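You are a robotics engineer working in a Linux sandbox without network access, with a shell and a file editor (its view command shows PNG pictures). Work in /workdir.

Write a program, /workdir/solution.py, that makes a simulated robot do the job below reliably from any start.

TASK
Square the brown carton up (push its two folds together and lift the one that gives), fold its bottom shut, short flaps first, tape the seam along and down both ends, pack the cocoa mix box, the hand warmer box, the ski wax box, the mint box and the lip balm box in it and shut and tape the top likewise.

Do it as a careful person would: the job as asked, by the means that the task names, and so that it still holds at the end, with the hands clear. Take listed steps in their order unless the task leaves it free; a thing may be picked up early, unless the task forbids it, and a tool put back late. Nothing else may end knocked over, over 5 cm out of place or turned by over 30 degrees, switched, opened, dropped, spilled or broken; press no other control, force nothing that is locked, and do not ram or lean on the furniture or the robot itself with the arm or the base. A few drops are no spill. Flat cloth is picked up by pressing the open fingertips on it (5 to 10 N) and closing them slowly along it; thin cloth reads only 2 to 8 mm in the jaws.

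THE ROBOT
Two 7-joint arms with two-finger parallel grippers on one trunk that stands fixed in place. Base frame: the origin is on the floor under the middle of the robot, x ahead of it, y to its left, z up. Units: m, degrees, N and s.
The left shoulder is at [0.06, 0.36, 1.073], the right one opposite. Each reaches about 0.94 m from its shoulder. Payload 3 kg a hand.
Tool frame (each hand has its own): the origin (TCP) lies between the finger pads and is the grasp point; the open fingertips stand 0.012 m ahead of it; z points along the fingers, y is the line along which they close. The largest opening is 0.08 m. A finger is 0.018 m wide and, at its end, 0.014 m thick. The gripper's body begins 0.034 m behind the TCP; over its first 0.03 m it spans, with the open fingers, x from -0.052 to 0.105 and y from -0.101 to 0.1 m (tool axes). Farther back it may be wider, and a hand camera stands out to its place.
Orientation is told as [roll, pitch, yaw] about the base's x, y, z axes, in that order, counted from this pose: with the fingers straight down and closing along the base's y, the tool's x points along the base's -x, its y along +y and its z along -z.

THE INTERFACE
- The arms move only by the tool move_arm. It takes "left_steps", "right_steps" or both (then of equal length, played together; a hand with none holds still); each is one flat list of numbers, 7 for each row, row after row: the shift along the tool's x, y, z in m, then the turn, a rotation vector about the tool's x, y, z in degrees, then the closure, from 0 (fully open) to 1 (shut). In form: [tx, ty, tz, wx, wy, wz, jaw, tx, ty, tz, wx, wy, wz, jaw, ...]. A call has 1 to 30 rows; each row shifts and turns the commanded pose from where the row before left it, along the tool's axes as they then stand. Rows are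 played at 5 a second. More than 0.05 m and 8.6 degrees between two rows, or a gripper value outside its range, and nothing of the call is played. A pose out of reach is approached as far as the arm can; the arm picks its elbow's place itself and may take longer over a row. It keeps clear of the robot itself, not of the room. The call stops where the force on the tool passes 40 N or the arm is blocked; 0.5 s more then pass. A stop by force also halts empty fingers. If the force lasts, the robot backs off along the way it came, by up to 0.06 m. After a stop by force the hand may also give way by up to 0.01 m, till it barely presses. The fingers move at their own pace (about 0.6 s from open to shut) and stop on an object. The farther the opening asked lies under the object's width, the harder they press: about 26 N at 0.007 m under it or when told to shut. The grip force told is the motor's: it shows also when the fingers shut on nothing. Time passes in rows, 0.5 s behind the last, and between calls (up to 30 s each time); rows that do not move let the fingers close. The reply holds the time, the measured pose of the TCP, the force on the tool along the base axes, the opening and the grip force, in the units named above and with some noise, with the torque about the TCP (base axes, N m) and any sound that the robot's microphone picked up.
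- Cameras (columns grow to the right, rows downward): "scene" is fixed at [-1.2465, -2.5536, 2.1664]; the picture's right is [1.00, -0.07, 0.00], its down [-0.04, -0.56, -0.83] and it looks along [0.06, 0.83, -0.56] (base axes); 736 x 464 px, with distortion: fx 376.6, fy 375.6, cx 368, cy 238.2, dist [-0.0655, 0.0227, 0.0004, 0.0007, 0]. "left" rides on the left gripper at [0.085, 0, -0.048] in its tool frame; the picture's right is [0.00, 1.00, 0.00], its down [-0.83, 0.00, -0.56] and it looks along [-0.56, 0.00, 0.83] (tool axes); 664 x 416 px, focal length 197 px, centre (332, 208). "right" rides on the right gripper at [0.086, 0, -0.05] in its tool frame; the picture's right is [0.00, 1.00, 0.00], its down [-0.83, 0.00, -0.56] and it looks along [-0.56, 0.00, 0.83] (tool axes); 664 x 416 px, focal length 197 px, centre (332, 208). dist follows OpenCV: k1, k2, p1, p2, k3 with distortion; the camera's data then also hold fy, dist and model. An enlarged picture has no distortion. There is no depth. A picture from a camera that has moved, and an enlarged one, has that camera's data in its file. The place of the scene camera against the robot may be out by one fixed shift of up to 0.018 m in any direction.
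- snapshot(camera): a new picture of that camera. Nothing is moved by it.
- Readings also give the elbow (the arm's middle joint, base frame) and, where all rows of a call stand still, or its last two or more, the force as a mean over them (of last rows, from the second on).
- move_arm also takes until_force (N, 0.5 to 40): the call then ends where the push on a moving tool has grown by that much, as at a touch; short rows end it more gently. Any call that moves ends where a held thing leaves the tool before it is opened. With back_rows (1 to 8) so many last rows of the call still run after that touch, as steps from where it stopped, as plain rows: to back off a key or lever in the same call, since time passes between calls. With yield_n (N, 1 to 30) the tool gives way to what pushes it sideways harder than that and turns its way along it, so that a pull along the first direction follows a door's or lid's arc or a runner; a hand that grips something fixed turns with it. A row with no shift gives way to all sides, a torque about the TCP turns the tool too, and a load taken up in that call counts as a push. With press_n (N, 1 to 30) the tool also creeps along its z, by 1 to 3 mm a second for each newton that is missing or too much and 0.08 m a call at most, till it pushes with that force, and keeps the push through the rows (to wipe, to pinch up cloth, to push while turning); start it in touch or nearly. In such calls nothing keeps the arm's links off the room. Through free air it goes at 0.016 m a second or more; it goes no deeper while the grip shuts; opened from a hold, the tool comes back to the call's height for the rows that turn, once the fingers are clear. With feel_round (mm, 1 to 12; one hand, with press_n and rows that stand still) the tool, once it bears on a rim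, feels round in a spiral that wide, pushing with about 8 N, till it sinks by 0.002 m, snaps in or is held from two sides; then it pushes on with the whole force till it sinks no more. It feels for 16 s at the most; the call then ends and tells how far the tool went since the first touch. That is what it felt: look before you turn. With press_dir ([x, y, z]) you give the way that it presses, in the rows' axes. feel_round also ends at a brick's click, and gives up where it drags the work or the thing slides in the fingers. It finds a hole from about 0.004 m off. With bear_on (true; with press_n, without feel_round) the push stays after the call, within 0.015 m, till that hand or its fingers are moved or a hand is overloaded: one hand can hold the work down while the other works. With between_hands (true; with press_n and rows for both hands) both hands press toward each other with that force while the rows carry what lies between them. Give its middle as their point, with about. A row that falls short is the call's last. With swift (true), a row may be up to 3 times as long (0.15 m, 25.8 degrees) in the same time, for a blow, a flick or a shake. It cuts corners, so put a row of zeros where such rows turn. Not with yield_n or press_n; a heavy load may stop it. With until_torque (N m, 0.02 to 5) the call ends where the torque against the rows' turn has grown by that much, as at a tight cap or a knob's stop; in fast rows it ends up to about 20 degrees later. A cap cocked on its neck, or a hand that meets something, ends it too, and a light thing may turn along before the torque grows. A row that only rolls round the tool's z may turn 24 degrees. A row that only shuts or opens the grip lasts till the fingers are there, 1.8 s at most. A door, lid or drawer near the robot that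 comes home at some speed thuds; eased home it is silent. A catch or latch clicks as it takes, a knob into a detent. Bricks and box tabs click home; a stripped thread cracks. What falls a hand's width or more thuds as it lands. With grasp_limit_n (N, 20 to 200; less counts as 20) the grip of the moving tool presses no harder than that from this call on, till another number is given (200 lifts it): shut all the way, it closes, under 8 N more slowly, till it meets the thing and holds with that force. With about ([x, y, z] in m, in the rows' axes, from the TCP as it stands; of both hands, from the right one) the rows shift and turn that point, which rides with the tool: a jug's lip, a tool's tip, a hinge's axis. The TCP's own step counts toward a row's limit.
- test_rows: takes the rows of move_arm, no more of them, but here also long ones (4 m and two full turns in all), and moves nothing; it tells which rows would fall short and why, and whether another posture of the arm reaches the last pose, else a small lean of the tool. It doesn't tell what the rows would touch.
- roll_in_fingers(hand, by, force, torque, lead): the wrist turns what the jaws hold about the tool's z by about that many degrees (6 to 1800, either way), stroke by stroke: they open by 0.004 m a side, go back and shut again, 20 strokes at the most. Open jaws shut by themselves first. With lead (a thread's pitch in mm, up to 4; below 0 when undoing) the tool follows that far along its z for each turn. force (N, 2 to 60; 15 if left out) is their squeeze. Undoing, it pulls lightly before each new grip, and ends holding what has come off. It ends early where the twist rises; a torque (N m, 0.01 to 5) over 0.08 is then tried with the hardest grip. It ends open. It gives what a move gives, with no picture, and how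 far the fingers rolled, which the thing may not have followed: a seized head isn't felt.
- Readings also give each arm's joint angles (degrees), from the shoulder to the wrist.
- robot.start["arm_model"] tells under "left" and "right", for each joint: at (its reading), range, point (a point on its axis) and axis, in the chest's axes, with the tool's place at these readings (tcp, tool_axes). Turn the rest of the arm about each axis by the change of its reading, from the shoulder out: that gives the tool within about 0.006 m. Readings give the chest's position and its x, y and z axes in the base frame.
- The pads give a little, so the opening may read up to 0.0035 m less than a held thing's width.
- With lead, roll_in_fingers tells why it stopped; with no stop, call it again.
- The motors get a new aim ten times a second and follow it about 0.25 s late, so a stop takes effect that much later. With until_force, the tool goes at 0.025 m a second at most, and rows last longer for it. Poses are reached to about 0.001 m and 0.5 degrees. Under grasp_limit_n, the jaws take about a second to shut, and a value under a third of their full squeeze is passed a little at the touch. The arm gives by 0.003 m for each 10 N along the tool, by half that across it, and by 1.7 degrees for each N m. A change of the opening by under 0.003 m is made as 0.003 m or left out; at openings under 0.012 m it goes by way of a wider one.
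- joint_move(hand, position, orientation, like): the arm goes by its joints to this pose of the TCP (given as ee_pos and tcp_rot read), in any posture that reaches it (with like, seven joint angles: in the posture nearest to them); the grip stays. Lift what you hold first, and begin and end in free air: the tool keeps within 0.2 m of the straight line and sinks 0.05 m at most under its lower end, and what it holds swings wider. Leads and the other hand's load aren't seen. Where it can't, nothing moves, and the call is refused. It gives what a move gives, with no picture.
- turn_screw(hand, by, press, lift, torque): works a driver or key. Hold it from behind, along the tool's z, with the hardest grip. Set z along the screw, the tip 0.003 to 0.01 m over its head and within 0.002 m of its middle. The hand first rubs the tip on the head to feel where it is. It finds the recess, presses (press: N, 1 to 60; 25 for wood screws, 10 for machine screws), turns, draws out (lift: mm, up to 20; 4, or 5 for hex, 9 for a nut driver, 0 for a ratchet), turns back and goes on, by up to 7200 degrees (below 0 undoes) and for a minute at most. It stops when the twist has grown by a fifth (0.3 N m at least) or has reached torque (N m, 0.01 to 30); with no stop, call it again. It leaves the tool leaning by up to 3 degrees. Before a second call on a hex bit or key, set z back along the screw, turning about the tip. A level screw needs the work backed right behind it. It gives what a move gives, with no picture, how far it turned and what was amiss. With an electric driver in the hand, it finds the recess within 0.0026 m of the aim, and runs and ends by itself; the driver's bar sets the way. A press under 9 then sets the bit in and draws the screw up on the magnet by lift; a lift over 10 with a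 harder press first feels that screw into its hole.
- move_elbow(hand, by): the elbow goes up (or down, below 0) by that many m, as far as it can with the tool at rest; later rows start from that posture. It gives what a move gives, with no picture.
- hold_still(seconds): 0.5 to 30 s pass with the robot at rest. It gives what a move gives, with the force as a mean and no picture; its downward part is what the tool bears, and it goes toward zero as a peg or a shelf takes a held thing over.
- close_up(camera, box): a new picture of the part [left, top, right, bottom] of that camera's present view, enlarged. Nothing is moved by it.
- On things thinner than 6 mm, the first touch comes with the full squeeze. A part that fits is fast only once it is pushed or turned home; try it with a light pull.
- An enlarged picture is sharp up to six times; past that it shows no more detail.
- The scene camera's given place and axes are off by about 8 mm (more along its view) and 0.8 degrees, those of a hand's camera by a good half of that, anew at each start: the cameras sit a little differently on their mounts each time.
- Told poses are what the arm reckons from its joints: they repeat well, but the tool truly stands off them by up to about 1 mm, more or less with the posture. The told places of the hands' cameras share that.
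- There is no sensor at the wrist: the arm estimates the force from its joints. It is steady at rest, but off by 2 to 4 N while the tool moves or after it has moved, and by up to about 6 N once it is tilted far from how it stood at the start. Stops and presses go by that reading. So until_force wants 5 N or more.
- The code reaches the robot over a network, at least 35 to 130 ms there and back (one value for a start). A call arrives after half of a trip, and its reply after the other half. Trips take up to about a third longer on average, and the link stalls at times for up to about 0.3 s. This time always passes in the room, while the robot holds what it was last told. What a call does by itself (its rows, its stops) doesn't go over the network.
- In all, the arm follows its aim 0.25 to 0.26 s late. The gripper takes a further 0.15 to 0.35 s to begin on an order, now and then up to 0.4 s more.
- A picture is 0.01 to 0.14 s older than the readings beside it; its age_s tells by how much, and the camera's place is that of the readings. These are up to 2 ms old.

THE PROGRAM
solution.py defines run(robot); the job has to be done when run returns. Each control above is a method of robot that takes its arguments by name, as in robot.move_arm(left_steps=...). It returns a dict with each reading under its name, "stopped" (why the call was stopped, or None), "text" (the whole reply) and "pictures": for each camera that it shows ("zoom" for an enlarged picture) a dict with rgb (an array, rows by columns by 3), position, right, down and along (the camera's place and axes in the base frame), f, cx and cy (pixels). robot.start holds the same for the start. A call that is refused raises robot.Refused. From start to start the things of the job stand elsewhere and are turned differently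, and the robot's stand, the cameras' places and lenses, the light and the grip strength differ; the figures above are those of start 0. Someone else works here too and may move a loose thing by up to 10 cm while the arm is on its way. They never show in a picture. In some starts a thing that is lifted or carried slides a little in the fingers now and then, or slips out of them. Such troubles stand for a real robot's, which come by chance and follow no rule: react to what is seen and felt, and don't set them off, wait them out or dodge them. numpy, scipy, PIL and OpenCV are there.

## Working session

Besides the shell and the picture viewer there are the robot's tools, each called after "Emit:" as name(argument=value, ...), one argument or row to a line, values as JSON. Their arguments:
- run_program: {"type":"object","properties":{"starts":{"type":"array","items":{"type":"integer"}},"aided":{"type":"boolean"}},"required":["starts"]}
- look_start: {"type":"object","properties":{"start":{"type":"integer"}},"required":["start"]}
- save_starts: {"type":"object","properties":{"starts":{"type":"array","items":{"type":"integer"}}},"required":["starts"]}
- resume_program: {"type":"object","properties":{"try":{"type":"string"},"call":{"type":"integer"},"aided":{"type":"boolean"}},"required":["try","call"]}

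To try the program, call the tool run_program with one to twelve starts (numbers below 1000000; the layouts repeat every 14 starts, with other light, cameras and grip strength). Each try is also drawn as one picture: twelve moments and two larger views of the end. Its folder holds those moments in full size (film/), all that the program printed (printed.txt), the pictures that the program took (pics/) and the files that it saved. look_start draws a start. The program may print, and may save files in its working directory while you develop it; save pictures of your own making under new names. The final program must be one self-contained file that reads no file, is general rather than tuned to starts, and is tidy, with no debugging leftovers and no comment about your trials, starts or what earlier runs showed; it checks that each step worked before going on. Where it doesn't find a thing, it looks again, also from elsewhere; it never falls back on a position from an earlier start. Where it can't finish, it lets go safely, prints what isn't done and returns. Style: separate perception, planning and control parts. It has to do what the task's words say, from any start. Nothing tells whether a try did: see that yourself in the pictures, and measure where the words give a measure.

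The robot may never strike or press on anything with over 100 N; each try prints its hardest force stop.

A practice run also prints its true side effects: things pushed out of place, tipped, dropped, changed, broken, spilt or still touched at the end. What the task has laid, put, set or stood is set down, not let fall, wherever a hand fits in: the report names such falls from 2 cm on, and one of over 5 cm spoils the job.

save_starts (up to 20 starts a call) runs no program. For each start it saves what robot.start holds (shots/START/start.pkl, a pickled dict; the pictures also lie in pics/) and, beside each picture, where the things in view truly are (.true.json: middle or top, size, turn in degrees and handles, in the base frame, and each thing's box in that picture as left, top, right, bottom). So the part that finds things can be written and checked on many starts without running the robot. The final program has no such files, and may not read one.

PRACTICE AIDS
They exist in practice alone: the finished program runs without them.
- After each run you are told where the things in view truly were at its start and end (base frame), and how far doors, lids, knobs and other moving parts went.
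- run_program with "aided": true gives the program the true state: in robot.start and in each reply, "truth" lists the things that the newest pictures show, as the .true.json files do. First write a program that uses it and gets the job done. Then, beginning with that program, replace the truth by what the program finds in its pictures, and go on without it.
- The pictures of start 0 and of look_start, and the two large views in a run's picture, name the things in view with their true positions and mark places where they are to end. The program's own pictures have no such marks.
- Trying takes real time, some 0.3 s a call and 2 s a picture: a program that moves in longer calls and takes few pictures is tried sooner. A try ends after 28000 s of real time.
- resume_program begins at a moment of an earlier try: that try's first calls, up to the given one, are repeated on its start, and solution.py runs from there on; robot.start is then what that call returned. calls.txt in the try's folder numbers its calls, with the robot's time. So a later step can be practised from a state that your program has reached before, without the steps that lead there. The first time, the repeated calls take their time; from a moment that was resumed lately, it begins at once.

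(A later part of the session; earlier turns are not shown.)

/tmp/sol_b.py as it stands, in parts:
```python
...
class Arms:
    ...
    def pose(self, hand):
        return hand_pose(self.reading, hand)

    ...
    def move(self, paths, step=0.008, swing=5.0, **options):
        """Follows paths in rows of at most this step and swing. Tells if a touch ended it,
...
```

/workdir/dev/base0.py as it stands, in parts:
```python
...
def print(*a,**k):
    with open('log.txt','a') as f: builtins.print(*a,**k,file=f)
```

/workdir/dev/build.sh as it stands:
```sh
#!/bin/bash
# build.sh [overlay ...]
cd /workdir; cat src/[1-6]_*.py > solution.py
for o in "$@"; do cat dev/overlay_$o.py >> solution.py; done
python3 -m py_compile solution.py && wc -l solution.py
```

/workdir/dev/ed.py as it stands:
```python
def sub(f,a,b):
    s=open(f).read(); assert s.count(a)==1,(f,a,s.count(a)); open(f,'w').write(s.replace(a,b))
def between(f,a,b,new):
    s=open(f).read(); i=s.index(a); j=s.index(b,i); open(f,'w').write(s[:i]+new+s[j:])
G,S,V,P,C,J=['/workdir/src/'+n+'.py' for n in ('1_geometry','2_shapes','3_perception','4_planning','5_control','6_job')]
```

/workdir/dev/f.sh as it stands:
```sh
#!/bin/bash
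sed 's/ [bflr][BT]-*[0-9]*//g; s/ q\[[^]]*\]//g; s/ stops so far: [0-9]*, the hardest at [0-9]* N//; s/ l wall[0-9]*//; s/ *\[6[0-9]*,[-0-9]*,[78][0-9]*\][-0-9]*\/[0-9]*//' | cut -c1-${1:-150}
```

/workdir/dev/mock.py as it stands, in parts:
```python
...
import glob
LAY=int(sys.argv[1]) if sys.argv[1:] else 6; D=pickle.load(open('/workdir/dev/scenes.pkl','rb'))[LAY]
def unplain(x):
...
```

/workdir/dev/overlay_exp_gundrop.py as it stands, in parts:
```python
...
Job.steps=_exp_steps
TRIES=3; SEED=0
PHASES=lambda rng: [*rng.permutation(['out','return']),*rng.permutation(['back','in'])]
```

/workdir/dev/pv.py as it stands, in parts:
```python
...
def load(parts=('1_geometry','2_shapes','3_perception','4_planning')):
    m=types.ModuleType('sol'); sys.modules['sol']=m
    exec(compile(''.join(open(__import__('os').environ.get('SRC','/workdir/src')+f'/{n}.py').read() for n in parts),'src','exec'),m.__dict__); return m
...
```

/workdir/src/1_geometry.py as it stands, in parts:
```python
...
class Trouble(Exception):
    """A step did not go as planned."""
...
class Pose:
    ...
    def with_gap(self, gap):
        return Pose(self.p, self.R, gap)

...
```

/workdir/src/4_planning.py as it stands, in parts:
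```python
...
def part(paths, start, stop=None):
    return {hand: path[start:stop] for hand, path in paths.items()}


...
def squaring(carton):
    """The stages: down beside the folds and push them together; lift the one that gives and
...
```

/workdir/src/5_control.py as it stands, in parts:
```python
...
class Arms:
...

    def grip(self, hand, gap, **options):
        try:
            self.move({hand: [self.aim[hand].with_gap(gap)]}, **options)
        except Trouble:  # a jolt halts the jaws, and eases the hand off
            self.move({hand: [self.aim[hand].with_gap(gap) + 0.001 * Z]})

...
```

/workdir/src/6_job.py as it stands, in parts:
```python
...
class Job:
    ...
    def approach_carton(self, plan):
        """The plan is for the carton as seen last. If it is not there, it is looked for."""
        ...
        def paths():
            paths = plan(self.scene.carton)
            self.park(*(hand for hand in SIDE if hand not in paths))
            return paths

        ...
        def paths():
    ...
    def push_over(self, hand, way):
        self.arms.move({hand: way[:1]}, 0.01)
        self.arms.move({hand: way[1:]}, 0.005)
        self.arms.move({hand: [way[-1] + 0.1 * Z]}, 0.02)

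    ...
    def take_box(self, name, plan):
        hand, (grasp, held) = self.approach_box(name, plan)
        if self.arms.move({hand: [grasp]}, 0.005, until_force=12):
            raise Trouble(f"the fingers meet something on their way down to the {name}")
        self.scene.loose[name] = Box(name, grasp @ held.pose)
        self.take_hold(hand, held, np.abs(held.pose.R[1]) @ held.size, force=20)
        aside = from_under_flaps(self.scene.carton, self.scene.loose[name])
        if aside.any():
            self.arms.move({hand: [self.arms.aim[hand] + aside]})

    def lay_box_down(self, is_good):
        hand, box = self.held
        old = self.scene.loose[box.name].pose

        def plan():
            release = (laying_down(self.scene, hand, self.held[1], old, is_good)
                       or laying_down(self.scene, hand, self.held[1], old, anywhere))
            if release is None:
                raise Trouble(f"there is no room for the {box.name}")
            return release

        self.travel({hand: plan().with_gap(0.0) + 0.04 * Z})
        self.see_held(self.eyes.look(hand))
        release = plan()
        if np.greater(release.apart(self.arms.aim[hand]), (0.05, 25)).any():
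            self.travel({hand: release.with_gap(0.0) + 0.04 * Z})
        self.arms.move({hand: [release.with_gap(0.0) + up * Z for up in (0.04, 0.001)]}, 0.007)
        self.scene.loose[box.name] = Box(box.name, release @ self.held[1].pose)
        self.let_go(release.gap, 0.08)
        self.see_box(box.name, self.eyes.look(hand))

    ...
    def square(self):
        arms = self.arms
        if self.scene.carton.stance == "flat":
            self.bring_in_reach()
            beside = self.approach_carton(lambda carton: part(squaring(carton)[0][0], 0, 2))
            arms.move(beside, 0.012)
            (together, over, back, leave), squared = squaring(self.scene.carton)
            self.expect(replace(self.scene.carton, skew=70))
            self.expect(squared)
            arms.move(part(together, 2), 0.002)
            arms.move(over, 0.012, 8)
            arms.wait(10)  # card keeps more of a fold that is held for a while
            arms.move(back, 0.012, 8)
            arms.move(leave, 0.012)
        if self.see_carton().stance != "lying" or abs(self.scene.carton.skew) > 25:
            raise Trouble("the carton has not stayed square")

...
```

View /workdir/v/a.png

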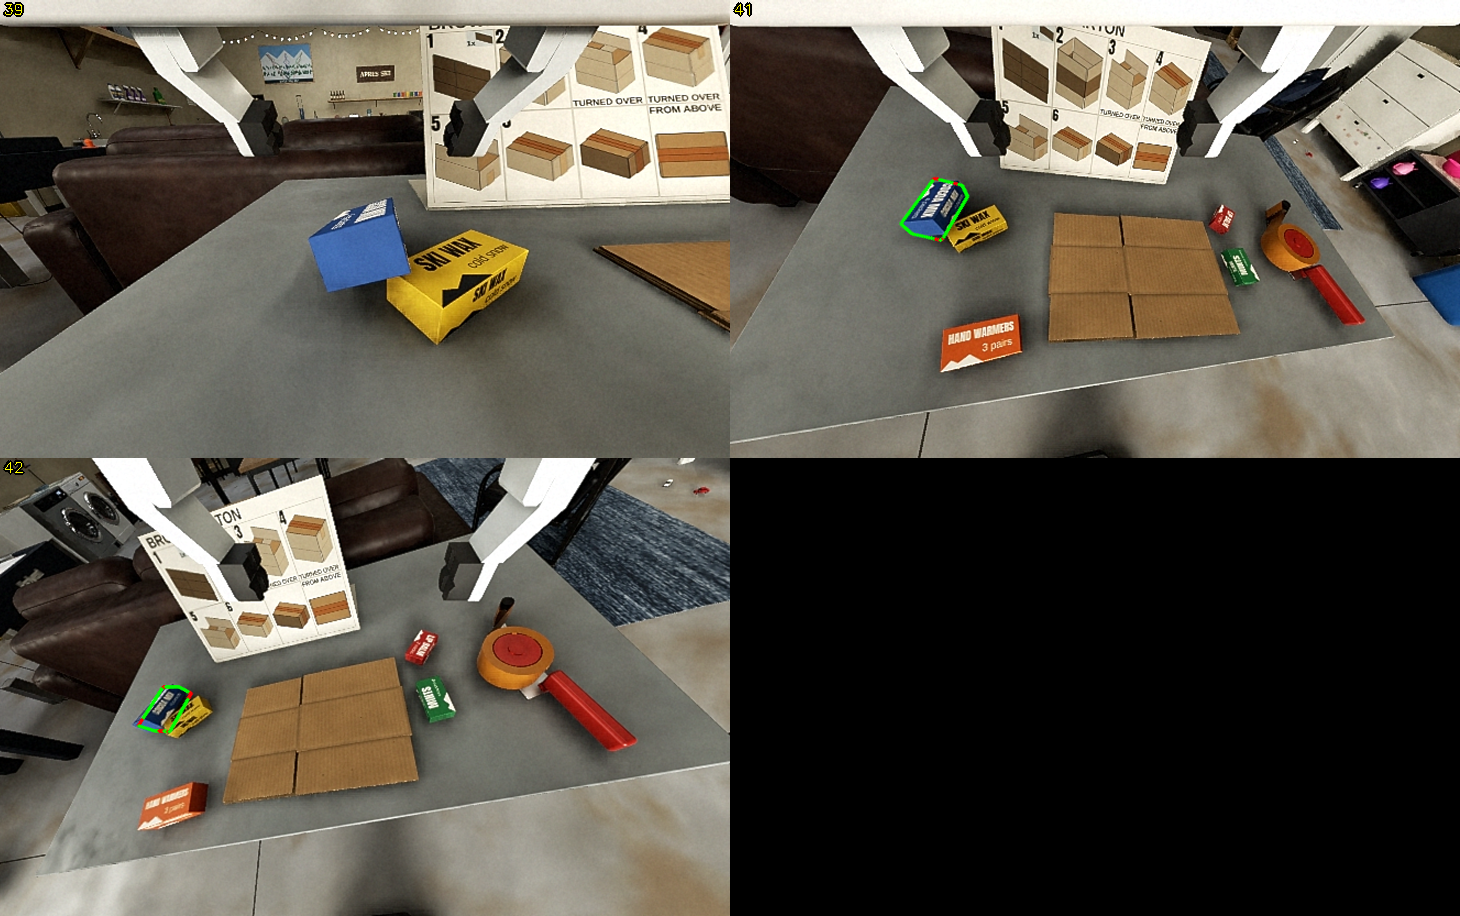

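```bash
cd /workdir; cat > /tmp/e.py <<'EOF'
import sys; sys.path.insert(0,'/workdir/dev')
from ed import *
sub(J,'''        self.arms.move({hand: [release.with_gap(0.0) + up * Z for up in (0.04, 0.001)]}, 0.007)
''','''        self.arms.move({hand: [release.with_gap(0.0) + 0.04 * Z]})
        self.arms.move({hand: [release.with_gap(0.0) + 0.001 * Z]}, 0.005, until_force=12)
        if self.arms.pose(hand).p[2] > release.p[2] + 0.012:
            raise Trouble(f"something lies where the {box.name} is to be laid")
''')
EOF
python3 /tmp/e.py; dev/build.sh log check; (for l in 0 1 2 3 4 5 6; do python3 dev/mock.py $l 2>&1 | grep -E "Not done|mock done|Error|Trying"; done > /tmp/m1.txt &) ; for l in 7 8 9 10 11 12 13; do python3 dev/mock.py $l 2>&1 | grep -E "Not done|mock done|Error|Trying"; done; sleep 15; cat /tmp/m1.txt; python3 - <<'EOF'
import pickle
D=pickle.load(open('/workdir/runs/091_start3005/dev.pkl','rb'))
for s in D['shots'][:18]:
    t=[t for t in s['truth'] if t['name']=='ski wax box']; print(s['call'],t and (t[0]['centre'],t[0]['yaw']),s['reading']['left_ee_pos'])
EOF
```

```text
2638 solution.py
mock done 7 take:lip take:ski take:min {}
mock done 8 take:lip take:coc {}
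mock done 9 drag:lef take:coc take:ski take:min {}
mock done 10 take:ski {}
mock done 11 take:coc take:min {'travel': 16, 'approach': 16, 'take_box': 10, 'take_hold': 10}
mock done 12 take:lip take:coc {}
mock done 13  {}
mock done 0 drag:rig take:lip take:min take:ski {'drag': 14, 'take_box': 11, 'take_hold': 11}
mock done 1 take:lip take:ski take:min {}
mock done 2 take:coc take:lip take:min {'tape_far_wall': 10}
mock done 3 take:coc take:min take:lip {}
mock done 4 take:coc take:min {}
mock done 5 take:coc take:min {}
mock done 6 drag:rig take:lip take:min {'take_box': 9, 'take_hold': 9}
2 ([0.784, 0.203, 0.754], -53.0) [0.6, 0.1803, 1.0727]
3 ([0.784, 0.203, 0.754], -53.0) [0.6, 0.1803, 1.0727]
5 ([0.784, 0.203, 0.754], -53.0) [0.726, 0.1048, 1.0044]
6 ([0.784, 0.203, 0.754], -53.0) [0.726, 0.1048, 1.0044]
8 ([0.784, 0.203, 0.754], -53.0) [0.7259, 0.1047, 1.0048]
9 ([0.784, 0.203, 0.754], -53.0) [0.7259, 0.1047, 1.0048]
11 ([0.784, 0.203, 0.754], -53.0) [0.726, 0.105, 1.0037]
12 ([0.784, 0.203, 0.754], -53.0) [0.726, 0.105, 1.0037]
19 ([0.799, 0.265, 0.754], -55.0) [0.9002, 0.1629, 0.8601]
26 ([0.799, 0.265, 0.754], -55.0) [0.8814, 0.1866, 0.8748]
28 ([0.799, 0.265, 0.754], -55.0) [0.8818, 0.2235, 0.8425]
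35 ([0.799, 0.265, 0.754], -55.0) [0.7789, 0.325, 0.8127]
39 ([0.803, 0.262, 0.754], -57.0) [0.7784, 0.3252, 0.8534]
41 ([0.803, 0.262, 0.754], -57.0) [0.667, 0.1211, 1.0907]
42 ([0.803, 0.262, 0.754], -57.0) [0.667, 0.1211, 1.0907]
45 ([0.803, 0.262, 0.754], -57.0) [0.7843, 0.204, 0.8333]
47 ([0.803, 0.262, 0.754], -57.0) [0.8022, 0.262, 0.8345]
54 ([0.792, 0.25, 0.793], 0.0) [0.7898, 0.2504, 0.8038]
```

```bash
cd /workdir; cat > /tmp/e.py <<'EOF'
import sys; sys.path.insert(0,'/workdir/dev')
from ed import *
sub(J,'''        self.arms.move({hand: [release.with_gap(0.0) + 0.001 * Z]}, 0.005, until_force=12)
        if self.arms.pose(hand).p[2] > release.p[2] + 0.012:
            raise Trouble(f"something lies where the {box.name} is to be laid")
''','''        self.arms.descend({hand: [release.with_gap(0.0) + 0.001 * Z]})
''')
sub(J,'''        if self.arms.move({hand: [grasp]}, 0.005, until_force=12):
            raise Trouble(f"the fingers meet something on their way down to the {name}")
''','''        self.arms.descend({hand: [grasp]})
''')
sub(J,"self.arms.move({hand: way[:1]}, 0.01)","self.arms.descend({hand: way[:1]})")
sub(J,'''            beside = self.approach_carton(lambda carton: part(squaring(carton)[0][0], 0, 2))
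            arms.move(beside, 0.012)
''','''            arms.descend(self.approach_carton(lambda carton: part(squaring(carton)[0][0], 0, 2)))
''')
sub(C,"    def grip(self, hand",'''    def descend(self, paths):
        """Goes down gently, in case something has come to lie in the way."""
        self.move(paths, 0.005, until_force=12)
        if any(self.pose(hand).p[2] > path[-1].p[2] + 0.008 for hand, path in paths.items()):
            raise Trouble("a hand meets something on its way down")

    def grip(self, hand''')
EOF
python3 /tmp/e.py; grep -h -m1 "attempt>square" runs/091*/log.txt | dev/f.sh 120; sed -i 's/^TRIES=3; SEED=0/SEED=17/' dev/overlay_exp_gundrop.py; dev/build.sh log check; python3 dev/mock.py 3 2>&1 | grep -E "Not done|mock done|Error|Trying"; dev/build.sh log check exp_gundrop
```

```text
  49 t95.2 attempt>square l[748,101,755]F[0,-2,1]w40.2 r[665,-301,757]F[1,1,0]w39.8  [720,-33,742]-102/0
  61 t132.9 attempt>square l[720,90,755]F[0,0,1]w40.0 r[728,-320,756]F[-2,0,1]w40.0  [722,-46,742]-89/0
  57 t117.2 attempt>square l[751,210,755]F[0,0,0]w40.0 r[635,-184,757]F[0,0,0]w40.6  [712,80,742]-106/0
  65 t130.5 attempt>square l[753,133,756]F[1,-1,0]w41.2 r[623,-256,756]F[-2,1,1]w40.2  [708,4,742]-108/0
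  50 t114.7 attempt>square l[751,91,755]F[0,0,2]w39.6 r[751,-321,756]F[1,0,1]w39.6  [750,-45,742]-90/0
  81 t144.5 attempt>square l[726,154,755]F[1,1,1]w39.9 r[702,-256,757]F[0,2,2]w39.5  [717,17,742]-93/0
  36 t77.6 attempt>square l[681,113,754]F[0,0,1]w40.0 r[665,-297,756]F[1,-1,0]w40.0
  59 t131.5 attempt>square l[774,199,756]F[-3,0,2]w39.9 r[660,-196,756]F[0,0,-1]w40.0  [735,69,742]-106/0
2640 solution.py
mock done 3 take:coc take:min take:lip {}
2676 solution.py
```

Emit:
run_program(
  starts=[3008,3009,3010,3011,3012,3013],
  aided=true,
)

```text
start 3008: the program ran to its end; ended at 944 s after 423 calls; force stops 0; side effects: none; picture: runs/092_start3008/film.png
truly, at the start (base frame, m): cocoa mix box middle [0.89, 0.273, 0.758], turned 105.0 degrees; brown carton inside top [0.686, -0.006, 0.818], turned -112.0 degrees; hand warmer box middle [0.656, 0.341, 0.758], turned 40.0 degrees; ski wax box middle [0.691, 0.203, 0.754], turned 26.0 degrees; mint box middle [0.601, -0.346, 0.752], turned -3.0 degrees; lip balm box middle [0.907, -0.228, 0.751], turned -169.0 degrees; brown carton back bottom flap middle [0.589, -0.129, 0.751], turned to 0.0 degrees (shut 90.0, open 0.0); brown carton back wall middle [0.671, -0.162, 0.751], turned to 178.0 degrees (shut 90.0, open 0.0); brown carton left bottom flap middle [0.661, 0.041, 0.748], turned to 0.0 degrees (shut 90.0, open 0.0); brown carton back top flap middle [0.754, -0.195, 0.751], turned to 0.0 degrees (shut 90.0, open 0.0); brown carton front bottom flap middle [0.645, 0.01, 0.742], turned to 0.0 degrees (shut 90.0, open 0.0); brown carton left wall middle [0.74, 0.01, 0.748], turned to 2.0 degrees (shut 90.0, open 0.0); red tape gun middle [0.78, -0.477, 0.769], turned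 -5.0 degrees
truly, at the end (base frame, m): brown carton middle [0.679, 0.014, 0.866], turned 165.0 degrees; cocoa mix box middle [0.815, 0.273, 0.758], turned 179.0 degrees; brown carton inside top [0.659, -0.06, 0.911], turned 165.0 degrees; hand warmer box middle [0.656, 0.341, 0.758], turned 40.0 degrees; ski wax box middle [0.691, 0.203, 0.754], turned 26.0 degrees; mint box middle [0.728, -0.338, 0.752], turned -111.0 degrees; lip balm box middle [0.843, -0.248, 0.751], turned 87.0 degrees; brown carton back bottom flap middle [0.643, -0.096, 0.917], turned to 90.3 degrees (shut 90.0, open 0.0); brown carton back wall middle [0.633, -0.133, 0.866], turned to 92.1 degrees (shut 90.0, open 0.0); brown carton right bottom flap middle [0.585, -0.042, 0.913], turned to 90.0 degrees (shut 90.0, open 0.0); brown carton front bottom flap middle [0.669, -0.023, 0.917], turned to 90.3 degrees (shut 90.0, open 0.0); brown carton right wall middle [0.548, -0.03, 0.866], turned to 87.9 degrees (shut 90.0, open 0.0); brown carton back top flap middle [0.634, -0.132, 0.778], turned to 1.8 degrees (shut 90.0, open 0.0); brown carton right top flap middle [0.548, -0.03, 0.782], turned to 0.0 degrees (shut 90.0, open 0.0); brown carton front top flap middle [0.679, 0.013, 0.778], turned to 0.6 degrees (shut 90.0, open 0.0)
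truly, parts that move: brown carton back bottom flap turns from 90 (shut) to 0 (open) degrees: 0 at the start, -123.6 to 90.3 on the way, 90.3 at the end; brown carton back wall turns from 90 (shut) to 0 (open) degrees: 178 at the start, 45 to 178 on the way, 92.1 at the end; brown carton left bottom flap turns from 90 (shut) to 0 (open) degrees: 0 at the start, 0 to 100.8 on the way, 90 at the end; brown carton back top flap turns from 90 (shut) to 0 (open) degrees: 0 at the start, -2.3 to 3.6 on the way, 1.8 at the end; brown carton front bottom flap turns from 90 (shut) to 0 (open) degrees: 0 at the start, -122 to 90.4 on the way, 90.3 at the end; brown carton left wall turns from 90 (shut) to 0 (open) degrees: 2 at the start, 2 to 135 on the way, 87.9 at the end; brown carton left top flap turns from 90 (shut) to 0 (open) degrees: 0 at the start, -0.7 to 0 on the way, -0.7 at the end; brown carton front top flap turns from 90 (shut) to 0 (open) degrees: 0 at the start, -0.7 to 1.8 on the way, 0.6 at the end
Trying to return: a hand meets something on its way down.
Trying to return: the lip balm box is not seen in the hand.
Trying to return: the tape gun cannot be handled where it lies.
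Trying to return: the tape gun cannot be handled where it lies.
Trying to return: the tape gun cannot be handled where it lies.
Trying to return: the tape gun cannot be handled where it lies.
Trying to return: the tape gun cannot be handled where it lies.

start 3009: the program ran to its end; ended at 1256 s after 543 calls; force stops 3, the hardest at 40 N; side effects: parcel gun on the floor; parcel mints on the floor; picture: runs/092_start3009/film.png
truly, at the start (base frame, m): brown carton middle [0.731, -0.002, 0.742], turned -99.0 degrees; cocoa mix box middle [0.866, 0.187, 0.758], turned -17.0 degrees; brown carton inside top [0.687, 0.005, 0.818], turned -99.0 degrees; hand warmer box middle [0.672, 0.302, 0.758], turned -157.0 degrees; ski wax box middle [0.636, 0.188, 0.754], turned 47.0 degrees; mint box middle [0.763, -0.333, 0.752], turned -29.0 degrees; lip balm box middle [0.881, -0.3, 0.751], turned -141.0 degrees; brown carton left bottom flap middle [0.652, 0.046, 0.748], turned to 0.0 degrees (shut 90.0, open 0.0); brown carton back bottom flap middle [0.619, -0.136, 0.751], turned to 0.0 degrees (shut 90.0, open 0.0); brown carton front bottom flap middle [0.643, 0.012, 0.742], turned to 0.0 degrees (shut 90.0, open 0.0); brown carton left wall middle [0.736, 0.033, 0.748], turned to 2.0 degrees (shut 90.0, open 0.0); brown carton back wall middle [0.707, -0.15, 0.751], turned to 178.0 degrees (shut 90.0, open 0.0); brown carton left top flap middle [0.82, 0.019, 0.748], turned to 0.0 degrees (shut 90.0, open 0.0); brown carton back top flap middle [0.795, -0.164, 0.751], turned to 0.0 degrees (shut 90.0, open 0.0); brown carton front top flap middle [0.819, -0.016, 0.742], turned to 0.0 degrees (shut 90.0, open 0.0)
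truly, at the end (base frame, m): brown carton middle [0.713, 0.079, 0.866], turned 158.0 degrees; cocoa mix box middle [0.866, 0.187, 0.758], turned -17.0 degrees; brown carton inside top [0.684, 0.007, 0.911], turned 158.0 degrees; hand warmer box middle [0.672, 0.302, 0.758], turned -157.0 degrees; ski wax box middle [0.636, 0.188, 0.754], turned 47.0 degrees; mint box middle [0.429, -0.456, 0.023], turned -9.0 degrees; lip balm box middle [0.815, -0.301, 0.751], turned 149.0 degrees; brown carton front bottom flap middle [0.698, 0.043, 0.917], turned to 90.3 degrees (shut 90.0, open 0.0); brown carton left bottom flap middle [0.75, -0.018, 0.913], turned to 90.0 degrees (shut 90.0, open 0.0); brown carton right bottom flap middle [0.613, 0.035, 0.913], turned to 90.0 degrees (shut 90.0, open 0.0); brown carton back bottom flap middle [0.665, -0.027, 0.917], turned to 90.3 degrees (shut 90.0, open 0.0); brown carton left wall middle [0.785, -0.034, 0.866], turned to 88.1 degrees (shut 90.0, open 0.0); brown carton right wall middle [0.578, 0.05, 0.866], turned to 88.1 degrees (shut 90.0, open 0.0); brown carton front top flap middle [0.712, 0.078, 0.778], turned to 1.4 degrees (shut 90.0, open 0.0); brown carton back wall middle [0.651, -0.062, 0.866], turned to 91.9 degrees (shut 90.0, open 0.0); brown carton left top flap middle [0.785, -0.034, 0.782], turned to 0.0 degrees (shut 90.0, open 0.0)
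truly, parts that move: brown carton left bottom flap turns from 90 (shut) to 0 (open) degrees: 0 at the start, 0 to 100.3 on the way, 90 at the end; brown carton back bottom flap turns from 90 (shut) to 0 (open) degrees: 0 at the start, -121.8 to 90.4 on the way, 90.3 at the end; brown carton front bottom flap turns from 90 (shut) to 0 (open) degrees: 0 at the start, -125.7 to 90.4 on the way, 90.3 at the end; brown carton left wall turns from 90 (shut) to 0 (open) degrees: 2 at the start, 2 to 135 on the way, 88.1 at the end; brown carton back wall turns from 90 (shut) to 0 (open) degrees: 178 at the start, 45 to 178 on the way, 91.9 at the end; brown carton left top flap turns from 90 (shut) to 0 (open) degrees: 0 at the start, 0 to 0 on the way, 0 at the end; brown carton back top flap turns from 90 (shut) to 0 (open) degrees: 0 at the start, -2.2 to 3.6 on the way, -1.4 at the end; brown carton front top flap turns from 90 (shut) to 0 (open) degrees: 0 at the start, -0.3 to 1.4 on the way, 1.4 at the end
Trying to tape the bottom: stopped in row 13 (right hand): the force on the tool passed its limit at 40 N (the readings are from after the stop); the commanded pose is now the measured one.
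Trying to return: stopped in row 3 (right hand): the force on the tool passed its limit at 40 N (the readings are from after the stop); the commanded pose is now the measured one.
Trying to return: the tape gun is not seen.
Trying to return: the tape gun is not seen.
Trying to return: the tape gun is not seen.
Trying to return: the tape gun is not seen.
Trying to return: the tape gun is not seen.

start 3010: the program ran to its end; ended at 1202 s after 500 calls; force stops 0; side effects: parcel gun on the floor; picture: runs/092_start3010/film.png
truly, at the start (base frame, m): cocoa mix box middle [0.782, 0.184, 0.758], turned -2.0 degrees; brown carton inside top [0.693, 0.007, 0.818], turned -111.0 degrees; hand warmer box middle [0.761, 0.281, 0.758], turned 7.0 degrees; ski wax box middle [0.648, 0.172, 0.754], turned 171.0 degrees; mint box middle [0.682, -0.379, 0.752], turned -148.0 degrees; lip balm box middle [0.856, -0.367, 0.751], turned 16.0 degrees; brown carton right bottom flap middle [0.588, -0.151, 0.744], turned to -0.0 degrees (shut 90.0, open 0.0); brown carton right wall middle [0.667, -0.182, 0.744], turned to 2.0 degrees (shut 90.0, open 0.0); brown carton back bottom flap middle [0.597, -0.116, 0.751], turned to 0.0 degrees (shut 90.0, open 0.0); brown carton back wall middle [0.68, -0.149, 0.751], turned to 178.0 degrees (shut 90.0, open 0.0); brown carton back top flap middle [0.762, -0.181, 0.751], turned to 0.0 degrees (shut 90.0, open 0.0); red tape gun middle [0.739, -0.514, 0.769], turned 6.0 degrees; brown carton left bottom flap middle [0.668, 0.054, 0.748], turned to 0.0 degrees (shut 90.0, open 0.0); brown carton front bottom flap middle [0.652, 0.023, 0.742], turned to 0.0 degrees (shut 90.0, open 0.0); brown carton left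 wall middle [0.747, 0.023, 0.748], turned to 2.0 degrees (shut 90.0, open 0.0); brown carton front top flap middle [0.817, -0.042, 0.742], turned to 0.0 degrees (shut 90.0, open 0.0)
truly, at the end (base frame, m): brown carton middle [0.679, 0.014, 0.866], turned 165.0 degrees; cocoa mix box middle [0.79, 0.172, 0.758], turned 60.0 degrees; brown carton inside top [0.66, -0.06, 0.911], turned 165.0 degrees; hand warmer box middle [0.761, 0.281, 0.758], turned 7.0 degrees; ski wax box middle [0.64, 0.198, 0.754], turned 30.0 degrees; mint box middle [0.611, -0.422, 0.752], turned 112.0 degrees; lip balm box middle [0.814, -0.349, 0.751], turned -91.0 degrees; brown carton left bottom flap middle [0.731, -0.079, 0.913], turned to 90.1 degrees (shut 90.0, open 0.0); brown carton front bottom flap middle [0.67, -0.023, 0.917], turned to 90.4 degrees (shut 90.0, open 0.0); brown carton back bottom flap middle [0.65, -0.098, 0.917], turned to 90.4 degrees (shut 90.0, open 0.0); brown carton left wall middle [0.768, -0.089, 0.866], turned to 89.8 degrees (shut 90.0, open 0.0); brown carton back wall middle [0.64, -0.134, 0.866], turned to 90.2 degrees (shut 90.0, open 0.0); brown carton front top flap middle [0.679, 0.014, 0.778], turned to 0.3 degrees (shut 90.0, open 0.0); brown carton left top flap middle [0.768, -0.089, 0.782], turned to 0.0 degrees (shut 90.0, open 0.0); brown carton right wall middle [0.551, -0.032, 0.866], turned to 89.8 degrees (shut 90.0, open 0.0); brown carton back top flap middle [0.64, -0.134, 0.778], turned to 0.6 degrees (shut 90.0, open 0.0)
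truly, parts that move: brown carton right bottom flap turns from 90 (shut) to 0 (open) degrees: -0 at the start, -0 to 104.7 on the way, 90.2 at the end; brown carton right wall turns from 90 (shut) to 0 (open) degrees: 2 at the start, 2 to 90.4 on the way, 89.8 at the end; brown carton back bottom flap turns from 90 (shut) to 0 (open) degrees: 0 at the start, -129 to 90.4 on the way, 90.4 at the end; brown carton back wall turns from 90 (shut) to 0 (open) degrees: 178 at the start, 45 to 178 on the way, 90.2 at the end; brown carton back top flap turns from 90 (shut) to 0 (open) degrees: 0 at the start, -2.2 to 4.7 on the way, 0.6 at the end; brown carton left bottom flap turns from 90 (shut) to 0 (open) degrees: 0 at the start, 0 to 102.6 on the way, 90.1 at the end; brown carton front bottom flap turns from 90 (shut) to 0 (open) degrees: 0 at the start, -116.4 to 90.5 on the way, 90.4 at the end; brown carton left wall turns from 90 (shut) to 0 (open) degrees: 2 at the start, 2 to 135 on the way, 89.8 at the end
Trying to return: the tape gun is not seen.
Trying to return: the tape gun is not seen.
Trying to return: the tape gun is not seen.
Trying to return: the tape gun is not seen.
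Trying to return: the tape gun is not seen.

start 3011: the program ran to its end; ended at 1447 s after 597 calls; force stops 1, the hardest at 40 N; side effects: parcel gun on the floor; picture: runs/092_start3011/film.png
truly, at the start (base frame, m): cocoa mix box middle [0.849, 0.264, 0.758], turned -6.0 degrees; brown carton inside top [0.669, -0.079, 0.818], turned -101.0 degrees; hand warmer box middle [0.692, 0.3, 0.758], turned -97.0 degrees; ski wax box middle [0.732, 0.168, 0.754], turned -167.0 degrees; mint box middle [0.666, -0.411, 0.752], turned -19.0 degrees; lip balm box middle [0.866, -0.256, 0.751], turned 98.0 degrees; brown carton back bottom flap middle [0.597, -0.218, 0.751], turned to 0.0 degrees (shut 90.0, open 0.0); brown carton back wall middle [0.685, -0.235, 0.751], turned to 178.0 degrees (shut 90.0, open 0.0); brown carton left bottom flap middle [0.636, -0.037, 0.748], turned to 0.0 degrees (shut 90.0, open 0.0); brown carton back top flap middle [0.772, -0.251, 0.751], turned to 0.0 degrees (shut 90.0, open 0.0); brown carton front bottom flap middle [0.625, -0.071, 0.742], turned to 0.0 degrees (shut 90.0, open 0.0); brown carton left wall middle [0.719, -0.053, 0.748], turned to 2.0 degrees (shut 90.0, open 0.0); red tape gun middle [0.8, -0.545, 0.769], turned 3.0 degrees; brown carton front top flap middle [0.8, -0.104, 0.742], turned to 0.0 degrees (shut 90.0, open 0.0); brown carton left top flap middle [0.803, -0.069, 0.748], turned to 0.0 degrees (shut 90.0, open 0.0)
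truly, at the end (base frame, m): brown carton middle [0.678, 0.041, 0.866], turned 165.0 degrees; cocoa mix box middle [0.849, 0.264, 0.758], turned -6.0 degrees; brown carton inside top [0.657, -0.033, 0.911], turned 165.0 degrees; hand warmer box middle [0.692, 0.3, 0.758], turned -97.0 degrees; ski wax box middle [0.741, 0.173, 0.754], turned 59.0 degrees; mint box middle [0.666, -0.473, 0.752], turned 92.0 degrees; lip balm box middle [0.587, -0.516, 0.751], turned -70.0 degrees; brown carton front bottom flap middle [0.668, 0.004, 0.917], turned to 90.3 degrees (shut 90.0, open 0.0); brown carton left bottom flap middle [0.728, -0.052, 0.913], turned to 90.0 degrees (shut 90.0, open 0.0); brown carton back bottom flap middle [0.646, -0.07, 0.917], turned to 90.3 degrees (shut 90.0, open 0.0); brown carton right bottom flap middle [0.586, -0.013, 0.913], turned to 90.0 degrees (shut 90.0, open 0.0); brown carton left wall middle [0.765, -0.063, 0.866], turned to 89.5 degrees (shut 90.0, open 0.0); brown carton back wall middle [0.636, -0.107, 0.866], turned to 90.5 degrees (shut 90.0, open 0.0); brown carton front top flap middle [0.678, 0.041, 0.778], turned to 0.7 degrees (shut 90.0, open 0.0); brown carton right wall middle [0.549, -0.003, 0.866], turned to 89.5 degrees (shut 90.0, open 0.0); brown carton left top flap middle [0.765, -0.063, 0.782], turned to 0.0 degrees (shut 90.0, open 0.0)
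truly, parts that move: brown carton back bottom flap turns from 90 (shut) to 0 (open) degrees: 0 at the start, -123.7 to 90.4 on the way, 90.3 at the end; brown carton back wall turns from 90 (shut) to 0 (open) degrees: 178 at the start, 45 to 178 on the way, 90.5 at the end; brown carton left bottom flap turns from 90 (shut) to 0 (open) degrees: 0 at the start, 0 to 103 on the way, 90 at the end; brown carton back top flap turns from 90 (shut) to 0 (open) degrees: 0 at the start, -2.2 to 3 on the way, -0.9 at the end; brown carton front bottom flap turns from 90 (shut) to 0 (open) degrees: 0 at the start, -120.7 to 90.4 on the way, 90.3 at the end; brown carton left wall turns from 90 (shut) to 0 (open) degrees: 2 at the start, 2 to 135 on the way, 89.5 at the end; brown carton front top flap turns from 90 (shut) to 0 (open) degrees: 0 at the start, -1 to 1.8 on the way, 0.7 at the end; brown carton left top flap turns from 90 (shut) to 0 (open) degrees: 0 at the start, 0 to 0 on the way, 0 at the end
Trying to return: the tape gun is not seen.
Trying to return: the tape gun is not seen.
Trying to return: the tape gun is not seen.
Trying to return: the tape gun is not seen.
Trying to return: the tape gun is not seen.

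start 3012: the program ran to its end; ended at 645 s after 305 calls; force stops 0; side effects: none; picture: runs/092_start3012/film.png
truly, at the start (base frame, m): brown carton middle [0.739, -0.003, 0.742], turned -94.0 degrees; cocoa mix box middle [0.808, 0.173, 0.758], turned 16.0 degrees; brown carton inside top [0.694, 0.0, 0.818], turned -94.0 degrees; hand warmer box middle [0.797, 0.358, 0.758], turned 83.0 degrees; ski wax box middle [0.679, 0.273, 0.754], turned 168.0 degrees; mint box middle [0.651, -0.326, 0.752], turned 24.0 degrees; lip balm box middle [0.773, -0.325, 0.751], turned 139.0 degrees; brown carton back bottom flap middle [0.64, -0.147, 0.751], turned to 0.0 degrees (shut 90.0, open 0.0); brown carton back wall middle [0.729, -0.153, 0.751], turned to 178.0 degrees (shut 90.0, open 0.0); brown carton back top flap middle [0.818, -0.159, 0.751], turned to 0.0 degrees (shut 90.0, open 0.0); brown carton left bottom flap middle [0.656, 0.037, 0.748], turned to 0.0 degrees (shut 90.0, open 0.0); brown carton left wall middle [0.741, 0.032, 0.748], turned to 2.0 degrees (shut 90.0, open 0.0); brown carton front bottom flap middle [0.65, 0.003, 0.742], turned to 0.0 degrees (shut 90.0, open 0.0); red tape gun middle [0.834, -0.474, 0.769], turned -12.0 degrees; brown carton left top flap middle [0.826, 0.026, 0.748], turned to 0.0 degrees (shut 90.0, open 0.0); brown carton front top flap middle [0.827, -0.009, 0.742], turned to 0.0 degrees (shut 90.0, open 0.0)
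truly, at the end (base frame, m): brown carton middle [0.659, 0.081, 0.866], turned -166.0 degrees; cocoa mix box middle [0.816, 0.174, 0.758], turned -30.0 degrees; brown carton inside top [0.677, 0.006, 0.911], turned -166.0 degrees; hand warmer box middle [0.797, 0.358, 0.758], turned 83.0 degrees; ski wax box middle [0.679, 0.273, 0.754], turned 168.0 degrees; mint box middle [0.596, -0.318, 0.752], turned -180.0 degrees; lip balm box middle [0.696, -0.343, 0.751], turned -169.0 degrees; brown carton front bottom flap middle [0.668, 0.044, 0.917], turned to 90.3 degrees (shut 90.0, open 0.0); brown carton right bottom flap middle [0.603, -0.013, 0.913], turned to 90.0 degrees (shut 90.0, open 0.0); brown carton right wall middle [0.566, -0.021, 0.866], turned to 87.7 degrees (shut 90.0, open 0.0); brown carton back bottom flap middle [0.681, -0.033, 0.917], turned to 90.3 degrees (shut 90.0, open 0.0); brown carton front top flap middle [0.659, 0.081, 0.778], turned to 0.2 degrees (shut 90.0, open 0.0); red tape gun middle [0.826, -0.308, 0.786], turned -68.0 degrees; brown carton back wall middle [0.69, -0.07, 0.866], turned to 92.3 degrees (shut 90.0, open 0.0); brown carton right top flap middle [0.566, -0.021, 0.782], turned to 0.0 degrees (shut 90.0, open 0.0)
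truly, parts that move: brown carton back bottom flap turns from 90 (shut) to 0 (open) degrees: 0 at the start, -117.3 to 90.3 on the way, 90.3 at the end; brown carton back wall turns from 90 (shut) to 0 (open) degrees: 178 at the start, 45 to 178 on the way, 92.3 at the end; brown carton back top flap turns from 90 (shut) to 0 (open) degrees: 0 at the start, -2.3 to 3.7 on the way, 1.1 at the end; brown carton left bottom flap turns from 90 (shut) to 0 (open) degrees: 0 at the start, 0 to 99 on the way, 90 at the end; brown carton left wall turns from 90 (shut) to 0 (open) degrees: 2 at the start, 2 to 135 on the way, 87.7 at the end; brown carton front bottom flap turns from 90 (shut) to 0 (open) degrees: 0 at the start, -126 to 90.3 on the way, 90.3 at the end; brown carton left top flap turns from 90 (shut) to 0 (open) degrees: 0 at the start, 0 to 0 on the way, -0 at the end; brown carton front top flap turns from 90 (shut) to 0 (open) degrees: 0 at the start, -0.6 to 1 on the way, 0.2 at the end
Trying to return: the tape gun cannot be handled where it lies.
Trying to return: the tape gun cannot be handled where it lies.
Trying to return: the tape gun cannot be handled where it lies.
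Trying to return: the tape gun cannot be handled where it lies.
Trying to return: the tape gun cannot be handled where it lies.

start 3013: the program ran to its end; ended at 675 s after 321 calls; force stops 1, the hardest at 40 N; side effects: parcel gun is still touched; picture: runs/092_start3013/film.png
truly, at the start (base frame, m): brown carton middle [0.679, 0.068, 0.742], turned -81.0 degrees; cocoa mix box middle [0.898, 0.119, 0.758], turned 177.0 degrees; brown carton inside top [0.635, 0.06, 0.818], turned -81.0 degrees; hand warmer box middle [0.858, 0.254, 0.758], turned 3.0 degrees; ski wax box middle [0.712, 0.27, 0.754], turned 112.0 degrees; mint box middle [0.772, -0.265, 0.752], turned 131.0 degrees; lip balm box middle [0.588, -0.274, 0.751], turned -33.0 degrees; brown carton back bottom flap middle [0.615, -0.095, 0.751], turned to 0.0 degrees (shut 90.0, open 0.0); brown carton left bottom flap middle [0.59, 0.089, 0.748], turned to 0.0 degrees (shut 90.0, open 0.0); brown carton back wall middle [0.703, -0.08, 0.751], turned to 178.0 degrees (shut 90.0, open 0.0); brown carton left wall middle [0.673, 0.102, 0.748], turned to 2.0 degrees (shut 90.0, open 0.0); brown carton front bottom flap middle [0.591, 0.053, 0.742], turned to 0.0 degrees (shut 90.0, open 0.0); brown carton left top flap middle [0.757, 0.116, 0.748], turned to 0.0 degrees (shut 90.0, open 0.0); red tape gun middle [0.744, -0.401, 0.769], turned 2.0 degrees; brown carton back top flap middle [0.791, -0.066, 0.751], turned to 0.0 degrees (shut 90.0, open 0.0); brown carton front top flap middle [0.767, 0.082, 0.742], turned to 0.0 degrees (shut 90.0, open 0.0)
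truly, at the end (base frame, m): brown carton middle [0.676, 0.023, 0.866], turned 168.0 degrees; cocoa mix box middle [0.815, 0.374, 0.758], turned 90.0 degrees; brown carton inside top [0.66, -0.052, 0.911], turned 168.0 degrees; hand warmer box middle [0.858, 0.254, 0.758], turned 3.0 degrees; ski wax box middle [0.742, 0.314, 0.754], turned 113.0 degrees; red tape gun middle [0.86, -0.372, 0.789], turned 117.0 degrees; brown carton left top flap middle [0.769, -0.075, 0.782], turned to 1.1 degrees (shut 90.0, open 0.0); brown carton back top flap middle [0.644, -0.126, 0.778], turned to 1.4 degrees (shut 90.0, open 0.0); brown carton back bottom flap middle [0.652, -0.09, 0.917], turned to 90.3 degrees (shut 90.0, open 0.0); leaflet middle [1.089, -0.02, 0.873], turned -90.0 degrees; brown carton front bottom flap middle [0.668, -0.014, 0.917], turned to 90.3 degrees (shut 90.0, open 0.0); brown carton right bottom flap middle [0.588, -0.037, 0.913], turned to 90.0 degrees (shut 90.0, open 0.0); brown carton right wall middle [0.55, -0.03, 0.866], turned to 89.6 degrees (shut 90.0, open 0.0); brown carton front top flap middle [0.676, 0.023, 0.778], turned to 0.2 degrees (shut 90.0, open 0.0); brown carton right top flap middle [0.551, -0.029, 0.782], turned to 0.0 degrees (shut 90.0, open 0.0)
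truly, parts that move: brown carton back bottom flap turns from 90 (shut) to 0 (open) degrees: 0 at the start, -125.7 to 90.3 on the way, 90.3 at the end; brown carton left bottom flap turns from 90 (shut) to 0 (open) degrees: 0 at the start, 0 to 100.6 on the way, 90 at the end; brown carton back wall turns from 90 (shut) to 0 (open) degrees: 178 at the start, 45 to 178 on the way, 90.4 at the end; brown carton left wall turns from 90 (shut) to 0 (open) degrees: 2 at the start, 2 to 135 on the way, 89.6 at the end; brown carton front bottom flap turns from 90 (shut) to 0 (open) degrees: 0 at the start, -118.3 to 90.5 on the way, 90.3 at the end; brown carton left top flap turns from 90 (shut) to 0 (open) degrees: 0 at the start, 0 to 1.1 on the way, 1.1 at the end; brown carton back top flap turns from 90 (shut) to 0 (open) degrees: 0 at the start, -2.6 to 3.4 on the way, 1.4 at the end; brown carton front top flap turns from 90 (shut) to 0 (open) degrees: 0 at the start, -1.6 to 1.9 on the way, 0.2 at the end
Trying to make room for the carton: a hand meets something on its way down.
Trying to return: a hand meets something on its way down.
Trying to return: a hand meets something on its way down.
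Trying to return: a hand meets something on its way down.
Trying to return: a hand meets something on its way down.
Trying to return: a hand meets something on its way down.
```

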